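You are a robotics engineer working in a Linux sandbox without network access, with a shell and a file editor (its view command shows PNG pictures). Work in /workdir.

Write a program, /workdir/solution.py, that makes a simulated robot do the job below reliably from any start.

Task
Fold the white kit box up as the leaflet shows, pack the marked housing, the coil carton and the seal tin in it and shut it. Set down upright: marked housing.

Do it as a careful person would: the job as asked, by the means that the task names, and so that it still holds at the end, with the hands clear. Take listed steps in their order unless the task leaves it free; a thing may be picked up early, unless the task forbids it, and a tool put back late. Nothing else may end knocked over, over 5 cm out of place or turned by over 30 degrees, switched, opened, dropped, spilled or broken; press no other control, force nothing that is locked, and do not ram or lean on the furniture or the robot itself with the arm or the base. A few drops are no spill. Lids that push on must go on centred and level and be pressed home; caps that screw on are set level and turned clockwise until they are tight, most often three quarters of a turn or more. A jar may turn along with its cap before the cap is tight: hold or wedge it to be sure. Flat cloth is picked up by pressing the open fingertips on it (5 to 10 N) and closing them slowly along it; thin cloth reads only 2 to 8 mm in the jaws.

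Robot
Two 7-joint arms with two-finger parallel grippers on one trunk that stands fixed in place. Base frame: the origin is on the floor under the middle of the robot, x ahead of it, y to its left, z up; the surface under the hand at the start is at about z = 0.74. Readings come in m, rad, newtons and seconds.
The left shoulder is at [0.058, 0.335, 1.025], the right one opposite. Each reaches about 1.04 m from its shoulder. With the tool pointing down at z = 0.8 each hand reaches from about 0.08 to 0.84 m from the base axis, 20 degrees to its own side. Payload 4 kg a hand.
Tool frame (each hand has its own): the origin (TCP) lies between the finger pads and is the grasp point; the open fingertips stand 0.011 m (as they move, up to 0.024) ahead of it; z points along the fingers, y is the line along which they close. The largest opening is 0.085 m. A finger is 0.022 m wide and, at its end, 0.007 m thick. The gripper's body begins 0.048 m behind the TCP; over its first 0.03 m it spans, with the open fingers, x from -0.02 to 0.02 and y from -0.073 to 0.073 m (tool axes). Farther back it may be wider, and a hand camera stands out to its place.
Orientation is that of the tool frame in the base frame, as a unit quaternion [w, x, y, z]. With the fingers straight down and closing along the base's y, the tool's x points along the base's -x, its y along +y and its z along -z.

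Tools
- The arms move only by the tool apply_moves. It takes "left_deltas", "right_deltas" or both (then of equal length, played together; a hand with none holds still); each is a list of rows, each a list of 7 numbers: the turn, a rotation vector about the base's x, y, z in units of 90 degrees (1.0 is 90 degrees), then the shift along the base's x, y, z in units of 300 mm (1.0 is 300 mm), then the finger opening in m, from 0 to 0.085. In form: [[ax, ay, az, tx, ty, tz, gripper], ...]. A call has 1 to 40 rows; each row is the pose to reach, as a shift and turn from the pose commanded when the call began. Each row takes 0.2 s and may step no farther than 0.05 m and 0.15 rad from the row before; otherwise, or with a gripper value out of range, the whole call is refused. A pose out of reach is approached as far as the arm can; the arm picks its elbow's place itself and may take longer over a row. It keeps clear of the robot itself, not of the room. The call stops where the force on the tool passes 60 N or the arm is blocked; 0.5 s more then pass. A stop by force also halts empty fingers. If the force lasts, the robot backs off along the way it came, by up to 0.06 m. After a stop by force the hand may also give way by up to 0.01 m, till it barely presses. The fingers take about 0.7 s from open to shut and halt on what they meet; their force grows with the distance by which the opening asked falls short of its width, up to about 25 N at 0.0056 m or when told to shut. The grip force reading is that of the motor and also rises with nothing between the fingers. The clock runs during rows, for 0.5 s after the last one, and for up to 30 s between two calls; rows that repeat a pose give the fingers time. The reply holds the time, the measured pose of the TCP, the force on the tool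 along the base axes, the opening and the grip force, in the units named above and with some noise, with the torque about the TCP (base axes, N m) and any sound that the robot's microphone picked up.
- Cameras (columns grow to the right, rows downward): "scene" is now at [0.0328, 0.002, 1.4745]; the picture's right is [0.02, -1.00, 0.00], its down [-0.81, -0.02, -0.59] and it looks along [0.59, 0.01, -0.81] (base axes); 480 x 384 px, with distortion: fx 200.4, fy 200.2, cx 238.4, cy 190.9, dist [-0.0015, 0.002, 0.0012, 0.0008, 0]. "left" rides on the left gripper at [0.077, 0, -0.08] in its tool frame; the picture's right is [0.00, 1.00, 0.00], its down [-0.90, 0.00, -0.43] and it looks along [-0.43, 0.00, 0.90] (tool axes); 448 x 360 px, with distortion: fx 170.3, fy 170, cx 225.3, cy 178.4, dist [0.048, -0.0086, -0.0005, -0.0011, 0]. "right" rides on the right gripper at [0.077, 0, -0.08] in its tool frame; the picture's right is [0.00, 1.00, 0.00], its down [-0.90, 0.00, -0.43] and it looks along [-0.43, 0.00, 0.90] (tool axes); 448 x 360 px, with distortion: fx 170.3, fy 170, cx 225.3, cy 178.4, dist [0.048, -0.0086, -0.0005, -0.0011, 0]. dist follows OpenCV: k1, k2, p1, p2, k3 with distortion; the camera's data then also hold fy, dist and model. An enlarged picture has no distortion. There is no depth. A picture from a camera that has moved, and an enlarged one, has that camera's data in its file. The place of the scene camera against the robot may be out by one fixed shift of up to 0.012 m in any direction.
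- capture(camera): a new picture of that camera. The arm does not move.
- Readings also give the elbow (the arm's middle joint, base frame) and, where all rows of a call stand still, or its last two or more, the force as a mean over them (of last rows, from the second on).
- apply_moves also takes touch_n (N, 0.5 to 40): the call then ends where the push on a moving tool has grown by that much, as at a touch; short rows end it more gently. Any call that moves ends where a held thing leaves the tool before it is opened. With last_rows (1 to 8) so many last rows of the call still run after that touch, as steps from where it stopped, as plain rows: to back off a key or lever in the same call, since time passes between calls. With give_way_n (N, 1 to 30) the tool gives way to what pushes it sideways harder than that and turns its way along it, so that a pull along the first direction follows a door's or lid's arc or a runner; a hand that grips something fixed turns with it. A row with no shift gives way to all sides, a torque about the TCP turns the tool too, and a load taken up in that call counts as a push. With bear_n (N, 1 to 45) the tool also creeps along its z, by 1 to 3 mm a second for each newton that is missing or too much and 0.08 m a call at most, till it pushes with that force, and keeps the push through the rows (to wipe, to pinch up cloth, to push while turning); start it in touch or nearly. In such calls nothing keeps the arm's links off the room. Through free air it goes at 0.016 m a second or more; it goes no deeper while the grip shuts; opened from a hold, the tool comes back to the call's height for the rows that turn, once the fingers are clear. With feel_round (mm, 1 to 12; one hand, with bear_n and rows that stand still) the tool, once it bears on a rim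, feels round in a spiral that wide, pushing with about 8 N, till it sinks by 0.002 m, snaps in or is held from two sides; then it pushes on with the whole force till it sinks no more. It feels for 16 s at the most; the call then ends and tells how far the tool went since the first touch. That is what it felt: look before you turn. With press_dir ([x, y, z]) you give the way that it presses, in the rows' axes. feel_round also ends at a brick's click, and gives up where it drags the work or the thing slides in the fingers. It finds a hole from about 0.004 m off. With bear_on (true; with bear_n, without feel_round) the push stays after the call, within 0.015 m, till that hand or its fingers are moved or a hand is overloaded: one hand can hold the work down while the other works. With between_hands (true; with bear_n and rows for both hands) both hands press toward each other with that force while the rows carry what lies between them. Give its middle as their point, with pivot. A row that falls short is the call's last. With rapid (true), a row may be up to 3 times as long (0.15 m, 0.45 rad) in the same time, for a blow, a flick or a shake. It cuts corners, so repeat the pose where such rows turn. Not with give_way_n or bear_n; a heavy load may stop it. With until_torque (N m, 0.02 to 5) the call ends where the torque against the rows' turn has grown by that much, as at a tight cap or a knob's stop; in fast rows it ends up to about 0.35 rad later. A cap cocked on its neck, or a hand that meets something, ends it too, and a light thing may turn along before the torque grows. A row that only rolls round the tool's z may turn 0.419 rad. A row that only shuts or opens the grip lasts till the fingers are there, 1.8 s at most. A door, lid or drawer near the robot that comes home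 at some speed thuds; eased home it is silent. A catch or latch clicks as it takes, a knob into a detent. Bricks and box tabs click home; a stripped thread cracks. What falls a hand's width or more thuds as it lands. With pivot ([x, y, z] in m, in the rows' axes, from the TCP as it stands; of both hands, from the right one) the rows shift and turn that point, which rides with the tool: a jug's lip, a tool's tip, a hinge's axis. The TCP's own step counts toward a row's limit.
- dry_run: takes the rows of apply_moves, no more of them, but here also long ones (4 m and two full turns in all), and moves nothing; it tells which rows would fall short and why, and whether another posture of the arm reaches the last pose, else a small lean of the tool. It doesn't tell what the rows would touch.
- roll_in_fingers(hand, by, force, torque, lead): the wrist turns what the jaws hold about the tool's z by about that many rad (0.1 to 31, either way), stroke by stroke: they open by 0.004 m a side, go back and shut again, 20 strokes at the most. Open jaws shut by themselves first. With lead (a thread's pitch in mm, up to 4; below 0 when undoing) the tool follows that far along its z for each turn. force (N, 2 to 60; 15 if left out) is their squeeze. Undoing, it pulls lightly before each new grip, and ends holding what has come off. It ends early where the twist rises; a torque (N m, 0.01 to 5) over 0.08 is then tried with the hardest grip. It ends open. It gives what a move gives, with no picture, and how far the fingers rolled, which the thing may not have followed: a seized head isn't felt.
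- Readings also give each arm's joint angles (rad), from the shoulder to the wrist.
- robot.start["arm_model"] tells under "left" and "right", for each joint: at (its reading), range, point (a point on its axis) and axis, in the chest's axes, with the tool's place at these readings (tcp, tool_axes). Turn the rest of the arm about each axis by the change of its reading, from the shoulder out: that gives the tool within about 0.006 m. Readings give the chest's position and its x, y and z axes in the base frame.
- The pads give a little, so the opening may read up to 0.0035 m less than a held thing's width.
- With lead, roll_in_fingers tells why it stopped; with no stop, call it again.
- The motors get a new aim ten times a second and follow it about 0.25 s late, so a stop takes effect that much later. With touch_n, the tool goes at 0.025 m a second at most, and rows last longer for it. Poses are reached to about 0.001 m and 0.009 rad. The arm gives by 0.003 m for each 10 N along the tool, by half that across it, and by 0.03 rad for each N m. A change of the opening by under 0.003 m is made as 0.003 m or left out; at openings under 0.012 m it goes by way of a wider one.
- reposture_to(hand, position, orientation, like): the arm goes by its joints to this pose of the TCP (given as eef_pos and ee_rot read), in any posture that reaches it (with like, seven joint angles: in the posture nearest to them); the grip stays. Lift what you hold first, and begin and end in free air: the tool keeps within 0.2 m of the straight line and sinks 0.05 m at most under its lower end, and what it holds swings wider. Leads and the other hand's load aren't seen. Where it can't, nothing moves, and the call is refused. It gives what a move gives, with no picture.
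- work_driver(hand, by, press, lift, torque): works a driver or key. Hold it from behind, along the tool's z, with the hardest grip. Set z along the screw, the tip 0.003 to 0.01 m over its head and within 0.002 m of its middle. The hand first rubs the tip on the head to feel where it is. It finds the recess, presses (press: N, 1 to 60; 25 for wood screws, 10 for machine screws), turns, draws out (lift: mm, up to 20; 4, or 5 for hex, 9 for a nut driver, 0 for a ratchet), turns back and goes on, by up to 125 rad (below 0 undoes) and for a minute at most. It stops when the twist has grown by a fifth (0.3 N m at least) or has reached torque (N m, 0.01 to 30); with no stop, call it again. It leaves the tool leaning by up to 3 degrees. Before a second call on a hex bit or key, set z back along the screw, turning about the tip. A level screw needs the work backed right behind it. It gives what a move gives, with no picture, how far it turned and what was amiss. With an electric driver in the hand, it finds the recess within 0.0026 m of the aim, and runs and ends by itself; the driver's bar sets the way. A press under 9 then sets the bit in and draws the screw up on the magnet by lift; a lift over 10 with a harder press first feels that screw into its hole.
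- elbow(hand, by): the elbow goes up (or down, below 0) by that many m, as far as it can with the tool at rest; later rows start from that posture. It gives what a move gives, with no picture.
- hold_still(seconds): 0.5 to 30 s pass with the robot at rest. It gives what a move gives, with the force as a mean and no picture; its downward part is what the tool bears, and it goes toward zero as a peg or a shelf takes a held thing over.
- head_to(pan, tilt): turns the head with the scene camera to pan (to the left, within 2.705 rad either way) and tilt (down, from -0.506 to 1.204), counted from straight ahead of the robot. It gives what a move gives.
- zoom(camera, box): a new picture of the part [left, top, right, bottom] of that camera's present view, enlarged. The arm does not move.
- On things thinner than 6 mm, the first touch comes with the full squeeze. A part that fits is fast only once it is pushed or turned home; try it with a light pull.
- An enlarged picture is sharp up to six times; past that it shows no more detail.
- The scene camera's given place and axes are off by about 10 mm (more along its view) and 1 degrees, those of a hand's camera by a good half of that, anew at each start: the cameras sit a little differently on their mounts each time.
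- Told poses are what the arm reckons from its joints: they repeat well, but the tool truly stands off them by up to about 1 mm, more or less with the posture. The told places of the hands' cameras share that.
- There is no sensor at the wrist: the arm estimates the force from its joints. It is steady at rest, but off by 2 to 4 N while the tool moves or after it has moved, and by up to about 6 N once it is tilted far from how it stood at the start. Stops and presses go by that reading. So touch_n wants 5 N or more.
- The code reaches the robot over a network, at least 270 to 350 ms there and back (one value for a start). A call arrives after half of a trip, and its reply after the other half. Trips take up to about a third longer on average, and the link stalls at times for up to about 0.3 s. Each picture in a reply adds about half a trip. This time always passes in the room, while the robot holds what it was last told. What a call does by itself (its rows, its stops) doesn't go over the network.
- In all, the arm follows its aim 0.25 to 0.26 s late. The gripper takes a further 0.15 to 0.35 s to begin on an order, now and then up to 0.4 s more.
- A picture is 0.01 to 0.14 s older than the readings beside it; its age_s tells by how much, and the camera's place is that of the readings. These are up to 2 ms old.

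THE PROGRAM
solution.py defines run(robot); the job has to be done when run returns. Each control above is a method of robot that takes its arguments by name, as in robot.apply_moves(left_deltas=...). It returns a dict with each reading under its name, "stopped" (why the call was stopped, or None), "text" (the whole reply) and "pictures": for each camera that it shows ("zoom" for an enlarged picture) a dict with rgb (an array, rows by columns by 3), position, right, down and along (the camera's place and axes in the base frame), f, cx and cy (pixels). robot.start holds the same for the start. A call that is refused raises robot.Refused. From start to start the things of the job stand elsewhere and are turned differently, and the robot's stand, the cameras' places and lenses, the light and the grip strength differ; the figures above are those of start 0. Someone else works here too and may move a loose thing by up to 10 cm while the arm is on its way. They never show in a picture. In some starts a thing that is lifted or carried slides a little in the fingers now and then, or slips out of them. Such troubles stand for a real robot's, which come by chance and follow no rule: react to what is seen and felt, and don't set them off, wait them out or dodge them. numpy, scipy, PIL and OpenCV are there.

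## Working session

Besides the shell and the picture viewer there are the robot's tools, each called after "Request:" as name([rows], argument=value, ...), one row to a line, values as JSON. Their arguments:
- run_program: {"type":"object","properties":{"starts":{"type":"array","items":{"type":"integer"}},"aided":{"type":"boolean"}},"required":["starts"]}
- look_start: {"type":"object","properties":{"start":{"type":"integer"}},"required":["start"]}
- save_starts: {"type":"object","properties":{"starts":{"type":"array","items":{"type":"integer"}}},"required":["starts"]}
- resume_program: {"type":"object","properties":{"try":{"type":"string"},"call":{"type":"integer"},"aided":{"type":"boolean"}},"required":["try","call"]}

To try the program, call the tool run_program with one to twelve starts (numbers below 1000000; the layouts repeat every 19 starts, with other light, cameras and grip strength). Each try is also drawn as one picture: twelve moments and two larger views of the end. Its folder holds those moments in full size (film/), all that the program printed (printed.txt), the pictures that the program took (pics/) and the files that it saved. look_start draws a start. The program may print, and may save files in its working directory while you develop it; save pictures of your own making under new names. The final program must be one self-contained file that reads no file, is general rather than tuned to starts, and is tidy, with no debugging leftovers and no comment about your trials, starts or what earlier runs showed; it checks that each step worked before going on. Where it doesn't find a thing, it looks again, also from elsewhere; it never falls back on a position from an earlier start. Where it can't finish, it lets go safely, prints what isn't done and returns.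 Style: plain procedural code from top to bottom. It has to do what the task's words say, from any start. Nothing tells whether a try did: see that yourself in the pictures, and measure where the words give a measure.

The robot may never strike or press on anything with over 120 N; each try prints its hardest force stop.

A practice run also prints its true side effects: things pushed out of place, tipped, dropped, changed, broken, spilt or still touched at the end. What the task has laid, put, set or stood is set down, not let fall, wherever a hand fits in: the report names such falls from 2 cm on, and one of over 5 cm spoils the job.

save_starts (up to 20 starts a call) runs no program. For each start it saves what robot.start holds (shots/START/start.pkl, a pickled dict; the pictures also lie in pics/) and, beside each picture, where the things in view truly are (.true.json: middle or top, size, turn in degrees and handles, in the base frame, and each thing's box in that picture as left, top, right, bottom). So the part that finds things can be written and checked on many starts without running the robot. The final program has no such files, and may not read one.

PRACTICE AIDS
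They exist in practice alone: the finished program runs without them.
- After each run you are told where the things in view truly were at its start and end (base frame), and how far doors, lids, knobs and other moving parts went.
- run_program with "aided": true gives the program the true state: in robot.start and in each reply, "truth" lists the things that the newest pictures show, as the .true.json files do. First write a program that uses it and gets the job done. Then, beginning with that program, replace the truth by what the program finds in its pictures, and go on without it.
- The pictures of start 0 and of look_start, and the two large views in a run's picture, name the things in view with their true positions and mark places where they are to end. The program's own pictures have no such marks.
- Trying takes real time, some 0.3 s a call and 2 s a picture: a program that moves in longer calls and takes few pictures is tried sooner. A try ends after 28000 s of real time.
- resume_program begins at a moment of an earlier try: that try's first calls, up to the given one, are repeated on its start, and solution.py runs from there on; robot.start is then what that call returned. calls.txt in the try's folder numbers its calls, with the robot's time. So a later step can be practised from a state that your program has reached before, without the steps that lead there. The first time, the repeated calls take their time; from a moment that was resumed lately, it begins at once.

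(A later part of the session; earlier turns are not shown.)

```bash
cd /workdir && wc -l dev/*.py && cat dev/p1_motion.py
```

```text
   800 dev/core.py
    60 dev/dbg.py
    26 dev/e1.py
    22 dev/e2.py
    17 dev/e3.py
    11 dev/e4.py
     7 dev/e5.py
    30 dev/e6.py
   860 dev/full.py
    15 dev/k1.py
    31 dev/layout.py
   161 dev/lib.py
    25 dev/mk.py
   191 dev/p1_motion.py
   314 dev/p2_vision.py
   102 dev/p3_layout.py
   185 dev/p4_fold.py
     8 dev/p9_run.py
    21 dev/rect.py
    55 dev/steps.py
   214 dev/steps2.py
   214 dev/steps2_lidok.py
    17 dev/t1.py
    21 dev/t2.py
    12 dev/top.py
    15 dev/vw.py
    21 dev/w1.py
  3455 total
"""Folds the white kit box up as its leaflet shows, packs it and shuts it.

Lengths are in mm, angles in degrees and forces in N. The box frame has its origin on the table
under the middle of the box's floor, y toward the lid and z up.
"""
import re

import cv2
import numpy as np
from scipy.spatial.transform import Rotation as Rot

HANDS = ('left', 'right')
SIDE = {'left': 1, 'right': -1}
PARK = {'left': (400, 450, 1000), 'right': (400, -380, 1000)}
POSTURE = {'left': (-1.2, 0.38, -1.15, 1.79, 0.37, 1.21, 2.39), 'right': (-1.09, 0.36, -1.24, 1.84, 0.37, 1.2, 2.18)}
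LEFT_SHOULDER = (58, 335)
CARD = 3.0
ITEMS = {'marked housing': (60, 28, 28), 'coil carton': (50, 36, 30), 'seal tin': (48, 48, 21)}

# What is known so far: the robot, its last reply, the hands' aims, the box's place and its folds.
S = {}


class Snag(Exception):
    """A step did not go as it should."""


# ---------------------------------------------------------------- poses

def vec(*values):
    return np.array(values, float)


def cs(angle):
    return np.cos(np.radians(angle)), np.sin(np.radians(angle))


def wrap(angle):
    return (angle + 180) % 360 - 180


def about_z(angle):
    return Rot.from_euler('z', angle, degrees=True)


def to_base(points, place=None):
    x, y, yaw = S['place'] if place is None else place
    return about_z(yaw).apply(points) + (x, y, S['table'])


def to_box(points):
    x, y, yaw = S['place']
    return about_z(-yaw).apply(np.asarray(points) - (x, y, S['table']))


def reach_of_tips(gap):
    """How far the fingertips stand ahead of the TCP."""
    return np.sqrt(57.5 ** 2 - (gap / 2 - 5.5) ** 2) - 34.3


def down(yaw=0, lean=0, toward=0):
    """The tool pointing down, turned by yaw, its body leaning toward a direction in the plane."""
    c, s = cs(toward)
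    return Rot.from_rotvec(lean * vec(-s, c, 0), degrees=True) * about_z(yaw) * Rot.from_euler('y', 180, degrees=True)


def base_pose(point, turn, gap=0, offset=(0, 0, 0)):
    """The pose that brings a point of the tool (offset from between the fingertips) to a point of the base frame."""
    return np.asarray(point) - turn.apply(vec(*offset) + (0, 0, reach_of_tips(gap))), turn, gap


def pose(point, turn, gap=0, offset=(0, 0, 0)):
    """The same with point and turn given in the box frame."""
    return base_pose(to_base(vec(*point)), about_z(S['place'][2]) * turn, gap, offset)


def shifted(hand, by):
    """The hand's present aim, shifted along the box's axes."""
    point, turn, gap = S[hand]
    return point + about_z(S['place'][2]).apply(vec(*by)), turn, gap


def measured(hand):
    reply = S['reply']
    w, x, y, z = reply[hand + '_ee_rot']
    gap = float(np.clip(1000 * reply[hand + '_gripper_width'], 0, 85))
    return 1000 * vec(*reply[hand + '_eef_pos']), Rot.from_quat([x, y, z, w]), gap


def tips(hand):
    """Where the middle between the fingertips is, in the base frame."""
    point, turn, gap = measured(hand)
    return point + turn.apply([0, 0, reach_of_tips(gap)])


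def bearing(hand):
    """The upward force on the hand."""
    return S['reply'][hand + '_wrist_force'][2]


# ---------------------------------------------------------------- moving

def cut_into_rows(paths, step):
    """Equally long lists of poses for the hands, no two neighbours farther apart than a row may go."""
    rows = {hand: [S[hand]] for hand in paths}
    for i in range(max(map(len, paths.values()))):
        legs = {hand: (rows[hand][-1], path[min(i, len(path) - 1)]) for hand, path in paths.items()}
        count = max(max(np.linalg.norm(b[0] - a[0]) / step, (b[1] * a[1].inv()).magnitude() / 0.13) for a, b in legs.values())
        count = max(1, int(np.ceil(count - 1e-6)))
        for hand, (a, b) in legs.items():
            turn = (b[1] * a[1].inv()).as_rotvec()
            for share in np.arange(1, count + 1) / count:
                rows[hand].append((a[0] + share * (b[0] - a[0]), Rot.from_rotvec(share * turn) * a[1], b[2]))
    return {hand: rows[hand][1:] for hand in rows}


def as_deltas(hand, rows):
    start, start_turn, _ = S[hand]
    return [np.r_[(turn * start_turn.inv()).as_rotvec() / (np.pi / 2), (point - start) / 300, gap / 1000].tolist()
            for point, turn, gap in rows]


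def move(step=35, touch=None, roughly=False, **paths):
    """Takes one hand or both through a pose or a list of poses. With touch, tells whether it ended at a touch."""
    rows = cut_into_rows({hand: path if isinstance(path, list) else [path] for hand, path in paths.items()}, step)
    options = {'touch_n': touch} if touch else {}
    while any(rows.values()):
        count = sum(np.cumprod([all((rows[hand][i][1] * S[hand][1].inv()).magnitude() < 2.8 for hand in rows)
                                for i in range(min(40, max(map(len, rows.values()))))]))
        deltas = {hand + '_deltas': as_deltas(hand, rows[hand][:count]) for hand in rows}
        reply = S['reply'] = S['robot'].apply_moves(**deltas, **options)
        S['heard'] += str(reply.get('heard', ''))
        stop = reply['stopped'] or ''
        short = [hand for hand in rows if hand + ' hand out of reach' in reply['text']]
        if not stop and not short:
            for hand in rows:
                S[hand], rows[hand] = rows[hand][count - 1], rows[hand][count:]
            continue
        aims = {hand: S[hand] for hand in HANDS}
        for hand in HANDS if stop else rows:
            S[hand] = (*measured(hand)[:2], aims[hand][2])
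        if 'held thing left' in stop:
            # Card that slides off a finger ends a call too, and both hands' aims are then set anew.
            done = int(re.search(r'row (\d+)', stop).group(1)) - 1
            rows = cut_into_rows({hand: rows[hand][done:] if hand in rows else [aims[hand]] for hand in HANDS}, step)
        elif touch and 'as was asked' in stop:
            return True
        elif roughly and not stop:
            return False
        else:
            raise Snag(stop or 'the %s hand does not reach' % short[0])
    return False


def wait(seconds):
    S['reply'] = S['robot'].hold_still(seconds=seconds)


def raised(hand, height):
    """The hand's present aim, moved straight up until its fingertips are at least that high over the table."""
    point, turn, gap = S[hand]
    now = (point + turn.apply([0, 0, reach_of_tips(gap)]))[2] - S['table']
    return point + (0, 0, max(0, height - now)), turn, gap


def way_back(hand, goal, height):
    """The way straight up and on to a goal pose, turning the way round that takes the wrist off its stop."""
    lifted = raised(hand, height)
    wound = np.degrees(2.0 - S['reply'][hand + '_joint angles'][6])
    if wound < 120:
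        return [lifted, goal]
    return [lifted, ((lifted[0] + goal[0]) / 2, about_z(-SIDE[hand] * wound / 2) * lifted[1], goal[2]), goal]


def park(hands=HANDS):
    """Takes hands up and out of the head's view of the table."""
    move(**{hand: way_back(hand, (vec(*PARK[hand]), down(40 * SIDE[hand]), 85), 110) for hand in hands})


def get_ready():
    """Parks the arms in a posture that leaves the wrists room to turn, and turns the head to the table."""
    move(roughly=True, **{hand: (vec(*PARK[hand]), down(40 * SIDE[hand]), 85) for hand in HANDS})
    for hand in HANDS:
        if np.abs(vec(*S['reply'][hand + '_joint angles']) - POSTURE[hand]).max() > 1.2:
            S[hand] = vec(*PARK[hand]), down(40 * SIDE[hand]), 85
            x, y, z, w = S[hand][1].as_quat()
            S['reply'] = S['robot'].reposture_to(hand=hand, position=(S[hand][0] / 1000).tolist(),
                                                 orientation=[w, x, y, z], like=list(POSTURE[hand]))
    S['robot'].head_to(pan=0.12, tilt=1.03)
    S['head'] = camera_of(S['robot'].capture(camera='scene')['pictures']['scene'], 'scene')
```

```bash
cd /workdir && cat dev/p2_vision.py
```

```text
# ---------------------------------------------------------------- the box's shape

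def box_panels():
    """Each panel's parent, a point on its crease, the way it points away from that, and its outline on the flat blank."""
    def mirrored(*half):
        return list(half) + [(-x, y) for x, y in reversed(half)]

    panels = {
        'floor': (None, (0, 0), (0, 1), mirrored((81.5, -61.5), (81.5, 61.5))),
        'front wall': ('floor', (0, -61.5), (0, -1), mirrored((81.5, -61.5), (81.5, -104.5))),
        'wall top': ('front wall', (0, -104.5), (0, -1), mirrored((81.5, -104.5), (81.5, -111.3))),
        'inner wall': ('wall top', (0, -111.3), (0, -1), mirrored(
            (77.5, -111.3), (74.5, -151), (61, -151), (60, -153.5), (28, -153.5), (27, -151))),
        'back wall': ('floor', (0, 61.5), (0, 1), mirrored((80.7, 61.5), (80.7, 104.6))),
        'lid': ('back wall', (0, 104.6), (0, 1), mirrored((77.3, 104.6), (77.3, 217.8))),
        'flap': ('lid', (0, 217.8), (0, 1), mirrored((71.5, 217.8), (60.5, 251.8))),
    }
    for sx in (-1, 1):
        def sided(*points):
            return [(sx * x, y) for x, y in points]

        panels['side', sx] = ('floor', (sx * 81.5, 0), (sx, 0), sided((81.5, -58.3), (123.3, -58.3), (123.3, 58.3), (81.5, 58.3)))
        panels['wing', sx] = ('lid', (sx * 77.3, 0), (sx, 0), sided(
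            (77.3, 110), (88, 116), (98, 125), (106, 136), (111.3, 148), (111.3, 197), (77.3, 210)))
        for sy, end in ((-1, 112.3), (1, 107.7)):
            panels['ear', sx, sy] = (('side', sx), (0, sy * 58.3), (0, sy), sided(
                (83.7, sy * 58.3), (122, sy * 58.3), (122, sy * 93), (112, sy * end), (83.7, sy * end)))
    return panels


def cut_edges(name):
    """For each edge of a panel: is it bare cut card (dark), and not a crease (white)?"""
    outline = np.array(PANELS[name][3])
    middles = (outline + np.roll(outline, -1, 0)) / 2
    creases = [(at, way) for other, (parent, at, way, _) in PANELS.items() if parent and name in (other, parent)]
    return np.all([np.abs((middles - at) @ way) > 0.1 for at, way in creases], 0)


PANELS = box_panels()
BLANK_MIDDLE = (0, 50)
CUT = {name: cut_edges(name) for name in PANELS}


def folded(folds):
    """The under and upper face of each panel in the box frame, for the given fold angles."""
    frames, faces = {None: (np.eye(3), np.zeros(3))}, {}
    for name, (parent, at, way, outline) in PANELS.items():
        turn, shift = frames[parent]
        if folds.get(name):
            fold = cv2.Rodrigues(np.radians(folds[name]) * vec(way[1], -way[0], 0))[0]
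            crease = vec(*at, CARD / 2)
            turn, shift = turn @ fold, shift + turn @ (crease - fold @ crease)
        frames[name] = turn, shift
        under = np.array(outline) @ turn[:, :2].T + shift
        faces[name] = under, under + CARD * turn[:, 2]
    return faces


# ---------------------------------------------------------------- pictures

def camera_of(picture, name):
    return {'name': name, 'rgb': picture['rgb'], 'at': 1000 * vec(*picture['position']), 'f': picture['f'],
            'axes': np.array([picture['right'], picture['down'], picture['along']], float),
            'centre': vec(picture['cx'], picture['cy'])}


def project(view, points, error=None):
    """Pixels of base-frame points, allowing for the camera's error: a shift, a turn and a change of focal length in per cent."""
    error = S['error'][view['name']] if error is None else error
    seen = (np.asarray(points) - view['at']) @ view['axes'].T - error[:3]
    seen = seen @ cv2.Rodrigues(np.radians(error[3:6]))[0]
    return view['f'] * (1 + error[6] / 100) * seen[..., :2] / np.maximum(seen[..., 2:], 20) + view['centre']


def ramp(values, low, high):
    return np.clip((values - low) / (high - low), 0, 1)


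def colours(rgb):
    """The picture balanced so that the white card reads 1, and the table's colour in it."""
    image = cv2.GaussianBlur(rgb.astype(np.float32), (0, 0), 0.6) + 1
    pixels = image[::3, ::3].reshape(-1, 3)
    warmth = pixels[:, 0] / (pixels[:, 2] + 10)
    wood = np.median(pixels[warmth >= np.percentile(warmth, 80)], 0)
    bright = pixels[pixels.min(1) >= min(1.9 * wood[2], np.percentile(pixels.min(1), 98))]
    card = np.median(bright[bright[:, 1] >= np.median(bright[:, 1])], 0)
    return image / card, wood / card


def whiteness(image, wood):
    """1 on white card, also in shade; 0 on the table, on cut edges and on coloured things."""
    grey = wood.min() / wood.max()
    pale = (image.min(2) / image.max(2) - grey) / (1 - grey)
    return (ramp(pale, 0.3, 0.85) * ramp(image.min(2), 0.8 * wood.min(), 1.2 * wood.min())).astype(np.float32)


def clear_of_robot(view):
    """1 where neither arm stands in the picture."""
    def corners(x, y, z):
        return np.array([(i, j, k) for i in x for j in y for k in z], float)

    clear = np.ones(view['rgb'].shape[:2], np.uint8)
    for hand in HANDS:
        point, turn, gap = measured(hand)
        parts = [np.r_[corners((-16, 16), (side * (gap / 2 - 4), side * (gap / 2 + 16)), [reach_of_tips(gap) + 4]),
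                       corners((-22, 22), (0, side * (gap / 4 + 56)), [-45, -80])] for side in (-1, 1)]
        if hand != view['name']:
            parts += [corners((-44, 44), (-46, 46), (-55, -160)), corners((0, 102), (-22, 22), (-62, -112)),
                      corners((0, 92), (-54, 54), (-140, -200)), corners((-50, 50), (-50, 50), (-140, -360))]
        parts = [point + turn.apply(part) for part in parts]
        if hand != view['name']:
            cube = corners(*[(-52, 52)] * 3)
            parts.append(np.r_[cube + point + turn.apply([0, 0, -310]), cube + 1000 * vec(*S['reply'][hand + '_elbow'])])
        for part in parts:
            if ((part - view['at']) @ view['axes'][2]).min() > 0:
                cv2.fillConvexPoly(clear, cv2.convexHull(project(view, part).astype(np.int32)), 0)
    return clear.astype(np.float32)


def take(name, frame):
    """An enlarged picture with the maps that the searches need."""
    reply = S['robot'].zoom(camera=name, box=[int(edge) for edge in frame])
    view = camera_of(reply['pictures']['zoom'], name)
    view['image'], view['wood'] = colours(view['rgb'])
    view['white'] = whiteness(view['image'], view['wood'])
    view['clear'] = clear_of_robot(view)
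    return view


def head_view(points):
    """The head's picture of a group of base-frame points."""
    size = vec(*S['head']['rgb'].shape[1::-1])
    pixels = project(S['head'], points)
    half = size * np.clip((np.ptp(pixels, axis=0) / size).max(), 1 / 6, 1) / 2
    middle = np.clip((pixels.min(0) + pixels.max(0)) / 2, half, size - half)
    return take('scene', np.r_[middle - half, middle + half])


# ---------------------------------------------------------------- finding the box

def drawn(view, place, folds, error=None):
    """The whiteness that the box would have in a view."""
    height, width = view['white'].shape
    canvas = np.zeros((2 * height, 2 * width), np.uint8)
    c, s = cs(place[2])
    turn, shift = np.array([[c, s, 0], [-s, c, 0], [0, 0, 1]]), vec(place[0], place[1], S['table'])
    eye = (view['at'] - shift) @ turn.T
    faces = folded(folds)
    for name in sorted(faces, key=lambda n: (faces[n][0][:, 2].max() > 8, -np.linalg.norm(faces[n][0].mean(0) - eye))):
        under, upper = faces[name]
        far, near = (under, upper) if (eye - under[0]) @ (upper[0] - under[0]) > 0 else (upper, under)
        far, near = np.round(32 * project(view, np.array([far, near]) @ turn + shift, error) + 8).astype(np.int32)
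        for i, cut in enumerate(CUT[name]):
            j = (i + 1) % len(near)
            cv2.fillConvexPoly(canvas, np.array([near[i], near[j], far[j], far[i]]), 0 if cut else 255, shift=4)
        cv2.fillPoly(canvas, [near], 255, shift=4)
    return cv2.resize(canvas, (width, height), interpolation=cv2.INTER_AREA).astype(np.float32) / 255


def mismatch(view, place, folds, blur, error=None):
    """The picture less the drawn box, blurred by so many pixels and thinned out to match."""
    difference = cv2.GaussianBlur(view['clear'] * (view['white'] - drawn(view, place, folds, error)), (0, 0), blur)
    return difference[::int(blur), ::int(blur)].ravel()


def adjust(misfit, values, scales, spreads, blurs):
    """Damped least squares, coarse to fine. misfit(values, blur) is made small; spreads tie the values to their start."""
    start, values = vec(*values), vec(*values)
    for blur in blurs:
        steps = np.diag(scales) * np.sqrt(blur)
        slopes = np.array([(misfit(values + step, blur) - misfit(values - step, blur)) / (2 * step.sum()) for step in steps])
        used = np.abs(slopes).max(0) > 0
        slopes = slopes[:, used].astype(float)
        for _ in range(4):
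            rest = misfit(values, blur)[used]
            weighted = slopes / (1 + (rest / 0.3) ** 2)
            tie = 0.3 / np.square(spreads)
            values -= np.linalg.solve(weighted @ slopes.T + np.diag(tie), weighted @ rest + tie * (values - start))
    return values


def agreement(view, place, folds):
    """How well the drawn box's edges show in the picture (1 at best), and the share of them that is in clear view."""
    def edges(image):
        return cv2.GaussianBlur(image, (0, 0), 1.5) - cv2.GaussianBlur(image, (0, 0), 4)

    expected = edges(drawn(view, place, folds))
    clear = cv2.erode(view['clear'], np.ones((7, 7)))
    in_view = (clear * expected ** 2).sum() + 1e-6
    return (clear * expected * edges(view['white'])).sum() / in_view, in_view / ((expected ** 2).sum() + 1e-6)


GRID = np.stack(np.mgrid[60:940:4, -440:700:4], -1).astype(float)


def from_above(view, image, height=0):
    """An image of a view, laid out on GRID at a height over the table."""
    pixels = project(view, np.dstack([GRID, np.full(GRID.shape[:2], S['table'] + height)])).astype(np.float32)
    return cv2.remap(image, pixels[..., 0], pixels[..., 1], cv2.INTER_LINEAR)


def search_table(view, yaws):
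    """The place anywhere on the table where the box fits the picture best."""
    seen = from_above(view, view['clear'] * (2 * view['white'] - 1))
    row, column, half = 95, 140, 75
    best = []
    for yaw in yaws:
        shape = from_above(view, drawn(view, (*GRID[row, column], yaw), S['folds']))
        shape = shape[row - half:row + half + 1, column - half:column + half + 1]
        pattern = 3 * shape - 2 * cv2.dilate(shape, np.ones((13, 13)))
        score = cv2.filter2D(seen, -1, pattern, borderType=cv2.BORDER_CONSTANT)
        best.append((score.max(), *GRID[np.unravel_index(score.argmax(), score.shape)], yaw))
    return vec(*max(best)[1:])


def fit_box(view, place, free=()):
    """The box's place and the angles of the free folds, fitted to a view."""
    def folds(values):
        return {**S['folds'], **dict(zip(free, values[3:]))}

    values = adjust(lambda v, blur: mismatch(view, v[:3], folds(v), blur),
                    [*place] + [S['folds'].get(name, 0) for name in free],
                    [0.7, 0.7, 0.4] + [1.5] * len(free), [30, 30, 15] + [6] * len(free), (8, 3, 1.5))
    return values[:3], folds(values)


def table_view():
    return head_view([(x, y, S['table']) for x in (170, 840) for y in (-330, 560)])


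def box_view():
    points = np.concatenate([upper for _, upper in folded(S['folds']).values()])
    return head_view(to_base(np.r_[points + (25, 25, 0), points - (25, 25, 0)]))


def find_box(yaws):
    """Looks for the box all over the table and keeps its place."""
    for _ in range(3):
        view = table_view()
        place, _ = fit_box(view, search_table(view, yaws))
        quality, share = agreement(view, place, S['folds'])
        if quality > 0.55 and share > 0.3:
            S['place'] = place
            return view
        park()
    raise Snag('the box is not to be seen')


def look(free=()):
    """Fits the box anew in the head's picture, with the angles of the free folds. Tells how far it has moved."""
    before = S['place']
    view = box_view()
    place, folds = fit_box(view, before, free)
    quality, share = agreement(view, place, folds)
    if quality < 0.5 or share < 0.15:
        find_box(before[2] + np.arange(-40, 41, 10))
        place, folds = fit_box(box_view(), S['place'], free)
    S['place'], S['folds'] = place, folds
    return np.linalg.norm(place[:2] - before[:2]) + 2 * abs(place[2] - before[2])


def calibrate(stations):
    """Measures how the cameras sit on their mounts, from pictures of the flat blank taken at stations round it."""
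    views = []
    middle = to_base(vec(*BLANK_MIDDLE, 0))
    for hand in stations:
        for x, y, z, yaw in stations[hand]:
            move(**{hand: base_pose(middle + (x, y, z), down(yaw), 85)}, roughly=True)
            views.append(take(hand, (56, 0, 392, 270)))
        park([hand])
    views.append(box_view())
    names = [*stations, 'scene']

    def errors(values):
        return dict(zip(names, values[3:].reshape(-1, 7)))

    def misfit(values, blur):
        return np.concatenate([mismatch(view, values[:3], {}, blur, errors(values)[view['name']]) for view in views])

    values = adjust(misfit, np.r_[S['place'], np.zeros(7 * len(names))],
                    [0.7, 0.7, 0.4] + [0.7, 0.7, 1.5, 0.1, 0.1, 0.2, 0.4] * len(names),
                    [100, 100, 10] + [6, 6, 8, 0.6, 0.6, 0.6, 1] * len(stations) + [12, 12, 25, 1.2, 1.2, 1.2, 2], (20, 8, 3, 1.5))
    errors_before = dict(S['error'])
    S['error'].update(errors(values))
    if min(agreement(view, values[:3], {})[0] for view in views) < 0.6:
        S['error'] = errors_before
        raise Snag('the pictures of the blank do not agree')
    S['place'] = values[:3]


# ---------------------------------------------------------------- finding the things to pack

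def item_colour(view, name):
    """1 where a view shows the item's colour."""
    red, green, blue = np.moveaxis(view['image'], 2, 0)
    if name == 'marked housing':
        found = (blue > 1.25 * green) & (red > 1.12 * green)
    elif name == 'coil carton':
        found = (red > 1.5 * blue * view['wood'][0] / view['wood'][2]) & (red > 1.55 * green) & (green > 1.4 * blue)
    else:
        found = (green > 1.2 * red) & (green > 1.1 * blue)
    return found.astype(np.float32)


def spot(view, name):
    """Roughly where an item stands, or None."""
    seen = from_above(view, view['clear'] * item_colour(view, name), 0.7 * ITEMS[name][2]) > 0.5
    seen = cv2.morphologyEx(seen.astype(np.uint8), cv2.MORPH_CLOSE, np.ones((3, 3)))
    count, labels, stats, _ = cv2.connectedComponentsWithStats(cv2.morphologyEx(seen, cv2.MORPH_OPEN, np.ones((3, 3))))
    blobs = [(stats[i, 4], *GRID[labels == i].mean(0)) for i in range(1, count) if stats[i, 4] > 25 and stats[i, 2:4].max() < 26]
    blobs = [blob for blob in blobs if blob[2] < 480]
    return vec(*max(blobs)[1:]) if blobs else None
```

```bash
cd /workdir && cat dev/p3_layout.py dev/p4_fold.py dev/p9_run.py
```

```text
# ---------------------------------------------------------------- laying the blank out

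def working_room():
    """Box-frame points that cover the blank and the room round it that the fingers need."""
    zones = ((152, -125, 260), (90, -160, -125), (30, -225, -160))
    return np.array([(x, y, 0) for half, low, high in zones for x in np.linspace(-half, half, half // 10)
                     for y in np.linspace(low, high, (high - low) // 20 + 2)])


def survey(view):
    """The table's near edge, and maps of the distance to the leaflet and to the items."""
    def distances(taken):
        return 4 * cv2.distanceTransform((~taken).astype(np.uint8), cv2.DIST_L2, 5)

    blank = cv2.dilate(from_above(view, drawn(view, S['place'], S['folds'])), np.ones((5, 5))) > 0.2
    white = (from_above(view, view['clear'] * view['white']) > 0.7) & ~blank & (GRID[..., 0] > S['place'][0])
    leaflet = cv2.morphologyEx(white.astype(np.uint8), cv2.MORPH_OPEN, np.ones((5, 5))) > 0
    items = np.zeros_like(leaflet)
    for name, size in ITEMS.items():
        at = spot(view, name)
        if at is not None:
            items |= np.linalg.norm(GRID - at, axis=2) < size[0] / 2 + 3
    image = from_above(view, view['image'])
    top = cv2.morphologyEx(((image[..., 0] > 1.2 * image[..., 2]) | blank).astype(np.uint8), cv2.MORPH_OPEN, np.ones((9, 9)))
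    ahead = np.abs(GRID[0, :, 1] - 170) < 200
    return np.median(GRID[top[:, ahead].argmax(0), 0, 0]) + 8, distances(leaflet), distances(items)


def room_at(distances, points):
    cells = np.clip(np.round((points[..., :2] - GRID[0, 0]) / 4).astype(int), 0, np.array(distances.shape) - 1)
    return distances[cells[..., 0], cells[..., 1]]


def plan_slide(view):
    """Places of the blank along a way to where both hands can work on it, squared up with its lid to the left."""
    edge, to_leaflet, to_items = survey(view)
    zone, outline = working_room(), np.concatenate([under for under, _ in folded({}).values()])

    def awkwardness(goal):
        room = min(room_at(to_items, zone + goal).min(), room_at(to_leaflet, zone + goal).min() - 25)
        return 4 * max(0, 15 - room) + 3 * max(0, edge + 145 - goal[0]) + 0.15 * abs(goal[0] - 430) + 0.25 * abs(goal[1] - 140)

    goal = min((vec(x, y, 0) for x in range(320, 561, 5) for y in range(110, 251, 5)), key=awkwardness)
    yaw, middle = wrap(S['place'][2]), vec(*BLANK_MIDDLE, 0)

    def way(via):
        knots = np.array([(*to_base(middle)[:2], yaw), (*via, yaw), (*via, 0), goal + middle])
        legs = np.concatenate([np.linspace(a, b, 13)[1:] for a, b in zip(knots, knots[1:])])
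        c, s = cs(legs[:, 2])
        return legs - np.c_[c * middle[0] - s * middle[1], s * middle[0] + c * middle[1], 0 * c]

    def risk(places):
        turns = Rot.from_euler('z', places[:, 2], degrees=True).as_matrix()
        points = outline @ turns.transpose(0, 2, 1) + places[:, None]
        room = np.minimum(room_at(np.minimum(to_leaflet, to_items), points), points[..., 0] - 125).min(1)
        lengths = np.linalg.norm(np.diff(np.r_[[(*S['place'][:2], yaw)], places], axis=0) * (1, 1, 3), axis=1)
        return (lengths * (1 + (np.maximum(0, 25 - room) / 5) ** 2)).sum()

    return min((way((x, y)) for x in np.arange(edge + 130, 620, 15) for y in range(60, 381, 15)), key=risk)


def slide_blank(places):
    """Takes the blank along a way by the left hand's open fingertips, pressed on a side panel.

    There they stand close to the corners that the panel rests on, so that the blank also turns with them.
    """
    start = vec(*S['place'][:2], wrap(S['place'][2]))
    places = places[np.abs(places[:, 2] - start[2]) <= 48]
    midway = (start[2] + places[-1, 2]) / 2
    side, hand_yaw = -np.sign(cs(midway)[0]), 180 * (midway < -2)
    if min(np.linalg.norm(to_base(vec(108 * side, 0, 0), place)[:2] - LEFT_SHOULDER) for place in [start, *places]) < 250:
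        side = -side

    def on_side(place, height):
        return base_pose(to_base(vec(108 * side, 0, height), place), down(place[2] + hand_yaw), 85)

    move(left=[on_side(start, 120), on_side(start, 20)])
    if not move(left=on_side(start, -20), touch=8):
        raise Snag('the table was not felt')
    S['table'] = tips('left')[2] - CARD - 1
    move(left=[on_side(place, -2) for place in [start, *places, places[-1]]] + [on_side(places[-1], 15)], step=18)


def lay_out():
    """Squares the flat blank up in front of the robot and calibrates the cameras on it."""
    park()
    S['place'] = search_table(table_view(), range(-180, 180, 10))
    calibrate({'left': [(-70, 0, 170, 20), (20, 0, 170, 140)]})
    for stroke in range(16):
        places = plan_slide(find_box(range(-180, 180, 10)))
        state('at'); log('plan', S['place'], places[[11, 35]].ravel(), S['table'])
        if stroke and np.linalg.norm(places[-1, :2] - S['place'][:2]) < 12 and abs(wrap(S['place'][2])) < 4:
            break
        slide_blank(places)
        park()
    else:
        raise Snag('the blank does not go where it is pushed')
    S['place'][2] = wrap(S['place'][2])
    calibrate({'left': [(-70, 100, 170, 10), (-50, -60, 90, 10), (50, 20, 170, 165)],
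               'right': [(-60, -110, 140, -10), (-50, -70, 60, -10), (0, -80, 120, -90), (40, -110, 120, -170)]})


# ---------------------------------------------------------------- folding

def aside(hand):
    """The way up and out of the head's view of the box."""
    where = (0, 300, 110) if hand == 'left' else (0, -230, 100)
    return way_back(hand, pose(where, down(10 * SIDE[hand]), S[hand][2]), 75)


def press(hand, x, y, turn, force=29, height=CARD):
    """Brings the shut fingers down on the box and leaves them pushing."""
    def at(z):
        return pose((x, y, height + z), turn)

    move(**{hand: [raised(hand, 75), at(80 - height / 2), at(30), at(6)]})
    free = bearing(hand)
    move(**{hand: [at(1), at(-3), at(-7), at(-7)]})
    push = bearing(hand) - free
    stiffness = np.clip(push / max(to_box(tips(hand))[2] - height + 7, 1), 1.1, 3.5)
    move(step=5, **{hand: [at(-7 - np.clip((force - push) / stiffness, -5, 17))] * 2})
    state('press f0 %.0f k %.1f' % (free, stiffness))


def break_crease(hand, holder, finger, width, outward, top, lean=0, low=-2):
    """Lifts a flat panel off the table: the fingertip presses against its free edge and carries it up by friction."""
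    def arc(angle):
        return finger(width * cs(angle)[0] - 12, low + width * cs(angle)[1], lean)

    held = S[holder]
    move(**{hand: [finger(width + 6, 70, lean), finger(width + 5, 12, lean)]})
    move(step=6, **{hand: [finger(width + 3, low, lean)] * 2})
    move(step=4, **{hand: [arc(0)] * 2, holder: shifted(holder, 6.6 * vec(*cs(outward), 0))}); state('push')
    move(step=6, **{hand: [arc(angle) for angle in np.linspace(5, top, 8)]}); state('arc')
    move(step=10, **{hand: [finger(width + 7, width * cs(top)[1] - 3, lean), finger(width + 7, 4, lean)], holder: held}); state('rel')


def fold_over(hand, finger, width, most, dwell, lean):
    """Pushes a lifted panel over by its outer face, holds it there so that the crease takes a set, and lets it come back."""
    def arc(angle):
        c, s = cs(angle)
        return finger((width - 9.5) * c + 1.5 * s, 1.5 + (width - 9.5) * s - 1.5 * c, lean(angle))

    move(step=12, **{hand: [finger(width, 3, lean(0))] + [arc(angle) for angle in np.linspace(15, most, 12)]}); state('over')
    wait(dwell)
    move(step=20, **{hand: [arc(angle) for angle in np.linspace(most, 0.47 * most, 5)[1:]]})
    move(**{hand: aside(hand)})


def edge_of_fingers(crease, sx, y):
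    """Poses for the shut fingers' narrow side, so far out from a crease along y and so high."""
    def finger(out, z, lean):
        return pose((sx * (crease + out), y, z), down(0, lean, 90 - 90 * sx), 0, (11 * sx, 0, 0))
    return finger


def outer_finger(x, crease, sy, gap):
    """Poses for the pad of the open hand's outer finger, so far out from a crease along x and so high."""
    def finger(out, z, lean):
        return pose((x, crease + sy * out, z), down(0, lean, 90 * sy), gap, (0, sy * gap / 2, 0))
    return finger


def straightening(angle):
    return np.clip(8 - (angle - 45) / 2, 0, 8)


def raise_sides():
    press('right', 0, -42, down(0, 35, -90))
    for sx in (-1, 1):
        look()
        finger = edge_of_fingers(81.5, sx, 25)
        move(left=finger(48, 85, 0))
        break_crease('left', 'right', finger, 41.8, 90 - 90 * sx, 40)
        fold_over('left', finger, 41.8, 142, 7, straightening)
        S['folds']['side', sx] = 85
        look([('side', sx)]); state('side')


def turn_ear(hand, sx, sy, most=155):
    """The shut fingers sweep an ear round its upright crease."""
    def at(angle, z=10):
        c, s = cs(angle)
        point = vec(sx * 84, sy * 58.3) + 36 * vec(-sx * s, sy * c) + (1.5 + 11 * abs(c) + 8 * abs(s)) * vec(sx * c, sy * s)
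        return pose((*point, z), down(0, 12, 90 * sy))

    move(**{hand: [at(-25, 80), at(-25)]})
    move(step=15, **{hand: [at(angle) for angle in np.linspace(0, most, 11)]}); state('ear over')
    wait(3)
    move(step=25, **{hand: [at(angle) for angle in np.linspace(most, 75, 4)[1:]] + [at(75, 75)] + aside(hand)})


def turn_ears_in():
    for hand, sy in (('left', 1), ('right', -1)):
        if hand == 'right':
            move(right=aside('right'))
            look()
            press('left', 0, 42, down(0, 35, 90))
            look()
        for sx in (1, -1):
            turn_ear(hand, sx, sy)
            S['folds']['ear', sx, sy] = 85
            look([('ear', sx, sy), ('side', sx)]); state('ear')


def raise_front():
    finger, width = outer_finger(0, -61.5, -1, 60), 89.5

    def arc(angle):
        return finger(width * cs(angle)[0] - 10, width * cs(angle)[1], 12)

    held = S['left']
    move(right=[finger(width + 8, 70, 12), finger(width + 8, 12, 12)])
    move(step=6, right=[finger(width + 4, 0, 12)] * 2)
    move(step=4, right=[arc(0)] * 2, left=shifted('left', (0, -5.5, 0))); state('front push')
    move(step=6, right=[arc(angle) for angle in range(3, 19, 3)]
         + [finger(*at) for at in ((68, 33, 14), (60, 37, 16), (50, 40, 18), (44, 40, 20))]); state('front curl')
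    move(step=20, right=[finger(70, 35, 25), finger(95, 20, 35), finger(80, 7, 40)], left=held); state('front rel')
    move(step=8, right=[finger(56, 7, 40)] + [finger(52 * cs(angle)[0] + 1, 52 * cs(angle)[1], 40 - angle / 9)
                                              for angle in (12, 20, 28, 36, 44, 52, 60, 70, 80, 90)]); state('front up')
    wait(2)
    move(step=20, right=[finger(20, 50, 30), finger(50, 45, 30), finger(110, 25, 35)]); state('front rel')
    S['folds'].update({'front wall': 45, 'wall top': 20, 'inner wall': 20})
    look(['front wall', 'wall top', 'inner wall'])


def roll_over():
    def inner(x, out, z, gap):
        return pose((x, -61.5 - out, z), down(0, 38, -90), gap, (0, gap / 2, 0))

    def outer(out, z, lean, gap):
        return pose((-45, -61.5 - out, z), down(0, lean, -90), gap, (0, -gap / 2, 0))

    def pinch(z, gap=0):
        return pose((-45, -58.1, z), down(), gap)

    move(right=[inner(0, 72, 54, 60)] * 2); state('roll ready')
    move(step=8, right=[inner(0, out, z, 60) for out, z in ((40, 56), (20, 60), (5, 61), (-10, 61))]); state('roll')
    move(right=[inner(-45, -10, 61, gap) for gap in (55, 50, 45, 42, 42)]); state('narrow')
    move(step=5, right=outer(2, 36, 38, 42)); state('upright')
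    for z, lean, gap in ((33, 25, 40), (29, 12, 36), (24, 0, 31), (17, 0, 23), (12, 0, 16), (9, 0, 9)):
        move(step=5, right=[outer(1.5, z, lean, S['right'][2])] + [outer(1.5, z, lean, gap)] * 2); state('down %d' % z)
    S['heard'] = ''
    move(right=[pinch(9)] * 4); state('pinch')
    move(right=[pinch(z) for z in (4, 4, 4, -2, -2, -2, -8, -8, -8)]); state('drag')
    turn = down(0, 40, 90)
    move(left=[pose((0, 42, 40), turn), pose((50, 20, 75), turn), pose((52, -58, 68), turn)])
    move(left=[pose((52, -58, z), turn) for z in (48, 48, 42, 42, 42, 36, 36, 36, 30, 30, 30)]); state('top')
    move(right=[pinch(6)] * 2)
    move(step=20, left=[pose((52, -56, 70), turn), pose((40, 20, 90), turn)]); state('off')
    move(right=[pinch(8, 30)] * 4); state('open')
    move(left=aside('left'), right=aside('right'))
    S['folds'].update({'front wall': 90, 'wall top': 85, 'inner wall': 95})
    S['folds'].update({name: 90 for name in PANELS if name[0] in ('side', 'ear')})
    look(['front wall', 'wall top', 'inner wall'])
    press('right', 0, -58, down(0), 26, 46); state('squared')
    move(right=aside('right'))
    look(['front wall', 'wall top', 'inner wall'])


def raise_wings():
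    press('right', 0, 126, down(0, 35, -90))
    for sx in (-1, 1):
        look()

        def finger(out, z, lean):
            turn = Rot.from_euler('x', -max(0, -lean), degrees=True) * down(0, max(0, lean), 90 - 90 * sx)
            return pose((sx * (77.3 + out), 182, z), turn, 0, (11 * sx, 0, 0))

        break_crease('left', 'right', finger, 34, 90 - 90 * sx, 45, low=-1 - sx)
        fold_over('left', finger, 34, 165, 6, lambda angle: np.clip(8 - (angle - 45) / 2.8, -10, 8))
        S['folds']['wing', sx] = 95
        look([('wing', sx)]); state('wing')


def raise_flap():
    press('right', -25, 158, down(0, 35, -90))
    look()
    finger = outer_finger(20, 217.8, 1, 24)
    break_crease('left', 'right', finger, 34, 90, 45, lean=12, low=0)
    fold_over('left', finger, 34, 108, 3, lambda angle: 22)
    S['folds']['flap'] = 58
    look(['flap']); state('flap')
    move(right=aside('right'))
    look(['flap', ('wing', 1), ('wing', -1)])


def begin(robot):
    S.clear()
    S.update(robot=robot, reply=robot.start, heard='', table=740.0, folds={},
             error={name: np.zeros(7) for name in ('scene', *HANDS)})
    for hand in HANDS:
        S[hand] = measured(hand)
```

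```bash
cd /workdir && cat dev/dbg.py dev/mk.py dev/last.sh dev/vw.py
```

```text
# ======================================================== practice wrapper
import pickle, time, traceback
np.set_printoptions(precision=1, suppress=True, linewidth=200)
LOG = []; D = {'n': 0, 'truth': {}, 'saves': {}}
def log(*a):
    LOG.append(' '.join(str(x) for x in a)); open('log.txt', 'w').write('\n'.join(LOG) + '\n')
NAMES = {'left side': ('side', -1), 'right side': ('side', 1), 'left front ear': ('ear', -1, -1), 'right front ear': ('ear', 1, -1), 'left back ear': ('ear', -1, 1), 'right back ear': ('ear', 1, 1), 'front wall': 'front wall', 'wall top': 'wall top', 'inner wall': 'inner wall', 'back wall': 'back wall', 'lid': 'lid', 'lid flap': 'flap', 'left lid wing': ('wing', -1), 'right lid wing': ('wing', 1)}
SHORT = dict(zip(NAMES.values(), 'Ls Rs LFe RFe LBe RBe F T I B Lid Fl Lw Rw'.split()))
PIV = {'left side': (-81.5, 0), 'right side': (81.5, 0), 'front wall': (0, -61.5), 'back wall': (0, 61.5)}
def true_state(r=None):
    T = {t['name']: t for t in (r or S['reply']).get('truth', [])}
    folds = {NAMES[n[14:]]: t['now'] for n, t in T.items() if n[14:] in NAMES}
    if 'white kit box' not in T: return None, folds, T
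    b = T['white kit box']; A = [(0, 0)]; B = [b['centre'][:2]]
    for n, p in PIV.items():
        if 'white kit box ' + n in T: A.append(p); B.append(T['white kit box ' + n]['pivot'][:2])
    A = np.array(A, float); B = 1000 * np.array(B); yaw = b['yaw']
    if len(A) > 2:
        a = (A - A.mean(0)) @ [1, 1j]; c = (B - B.mean(0)) @ [1, 1j]
        yaw += wrap(np.degrees(np.angle((c * a.conj()).sum())) - yaw) * 0.5
    xy = B.mean(0) - about_z(yaw).apply([*A.mean(0), 0])[:2]
    return vec(*xy, yaw), folds, T
def ftxt(f): return ' '.join('%s=%.0f' % (SHORT[k], f[k]) for k in SHORT if k in f and abs(f[k]) > 0.6)
def state(tag=''):
    p, f, T = true_state(); r = S['reply']
    if 'place' not in S: return
    h = ' '.join('%s %s F%s g%.0f' % (k[0].upper(), ','.join('%.0f' % v for v in to_box(tips(k))), ','.join('%.0f' % v for v in about_z(-S['place'][2]).apply(r[k + '_wrist_force'])), measured(k)[2]) for k in HANDS)
    log('  %s t%.0f' % (tag, r['t']), ftxt(f), '' if p is None else 'off %.1f,%.1f,%.1f' % (*to_box([*p[:2], 0])[:2], wrap(p[2] - S['place'][2])), '|', h)
class Spy:
    def __init__(s, robot): s.r = robot; s.start = robot.start; s.Refused = robot.Refused; D['calls'] = 0
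    def __getattr__(s, k):
        def call(**kw):
            r = getattr(s.r, k)(**kw); D['calls'] += 1
            if k == 'zoom' and 'truth' in r: S['reply']['truth'] = r['truth']
            if r.get('stopped') and 'as was asked' not in r['stopped']: log('   STOP', r['stopped'][:70])
            for key in r:
                if 'out of reach' in key or key == 'heard': log('   KEY', key, str(r[key])[:150])
            return r
        return call
_take = take
def take(name, frame):
    v = _take(name, frame); D['n'] += 1
    keep = {k: v[k] for k in ('name', 'rgb', 'at', 'f', 'axes', 'centre')}
    rep = {k: x for k, x in S['reply'].items() if k not in ('pictures', 'text')}
    pickle.dump({'view': keep, 'reply': rep, 'S': {k: x for k, x in S.items() if k not in ('robot', 'reply', 'head')}}, open('v%03d.pkl' % D['n'], 'wb'))
    return v
def checkpoint(tag):
    D['saves'][tag] = (S['reply']['t'], pickle.dumps({k: ({**x, 'rgb': np.zeros(x['rgb'].shape[:2] + (0,))} if k == 'head' else x) for k, x in S.items() if k not in ('robot', 'reply')}))
    pickle.dump(D['saves'], open('saves.pkl', 'wb'))

_agreement = agreement
def agreement(*a):
    D['q'] = _agreement(*a); return D['q']
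_look = look
def look(*a, **k):
    d = _look(*a, **k); p, f, T = true_state()
    free = a[0] if a else k.get('free', ())
    log('  look v%d moved %.1f q%.2f s%.2f' % (D['n'], d, *D['q']), '' if p is None else 'err %.1f,%.1f,%.1f' % (*to_box([*p[:2], 0])[:2], wrap(p[2] - S['place'][2])), *['%s=%.0f(%s)' % (SHORT[n], S['folds'][n], '%.0f' % f[n] if n in f else '?') for n in free])
    return d
#!/usr/bin/env python3
"""mk.py 'code of run' [run-number checkpoint]: builds solution.py for an experiment"""
import sys, glob, pickle
src = ''.join(open(f).read() for f in sorted(glob.glob('/workdir/dev/p[0-9]*.py')))
open('/workdir/dev/core.py', 'w').write(src)
if len(sys.argv) == 1:
    open('/workdir/solution.py', 'w').write(src); sys.exit()
src += open('/workdir/dev/dbg.py').read()
open('/workdir/dev/full.py', 'w').write(src)
res = ''
if len(sys.argv) > 2:
    d = glob.glob('/workdir/runs/%03d_*' % int(sys.argv[2]))[0]
    t, blob = pickle.load(open(d + '/saves.pkl', 'rb'))[sys.argv[3]]
    calls = [l.split()[0] for l in open(d + '/calls.txt') if l.split()[0].isdigit() and abs(float(l.split()[1]) - t) < 0.11]
    res = 'S.update(pickle.loads(%r))' % blob
    print(d, t, 'call', calls)
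src += '''
def run(robot):
    begin(Spy(robot)); %s
    try:
%s
    except Exception as e: log('ERR', traceback.format_exc()[-600:])
    log('end t%%.0f cpu %%.0f' %% (S['reply']['t'], time.process_time()))
''' % (res, '\n'.join('        ' + l for l in sys.argv[1].split('\n')))
open('/workdir/solution.py', 'w').write(src)
#!/bin/bash
# last.sh [sed]: logs of the newest run
cd /workdir; n=$(ls -d runs/* | sort | tail -1 | cut -c6-8)
for d in runs/${n}_*; do echo "== $d"; cat $d/log.txt 2>/dev/null | sed -E "$1"; grep -v '^$' $d/printed.txt | tail -5 | cut -c1-300; done
import sys,time,glob; sys.path.insert(0,'/workdir/dev')
from full import *
def load(f):
    d=pickle.load(open(f,'rb')); S.clear(); S.update(d['S']); S['reply']=d['reply']; v=d['view']
    v['image'],v['wood']=colours(v['rgb']); v['white']=whiteness(v['image'],v['wood']); v['clear']=clear_of_robot(v)
    return v
def show(v,place=None,folds=None):
    a=(255*np.clip(v['image'][...,::-1]*0.85,0,1)).astype('uint8')
    b=np.dstack([v['white'],v['white'],drawn(v,place,folds or {}) if place is not None else v['white']]); b=(255*b*(0.4+0.6*v['clear'][...,None])).astype('uint8')
    e=cv2.Canny((v['clear']*255).astype('uint8'),50,100)>0; a[e]=(0,255,0)
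    return cv2.resize(np.hstack([a,b]),(960,384))
def sheet(I,c=2):
    while len(I)%c: I.append(I[0]*0)
    cv2.imwrite('/workdir/pics/a.png',np.vstack([np.hstack(I[i:i+c]) for i in range(0,len(I),c)]))
def files(run,start='*'): return sorted(glob.glob('/workdir/runs/%03d_start%s/v*.pkl'%(run,start)))
```

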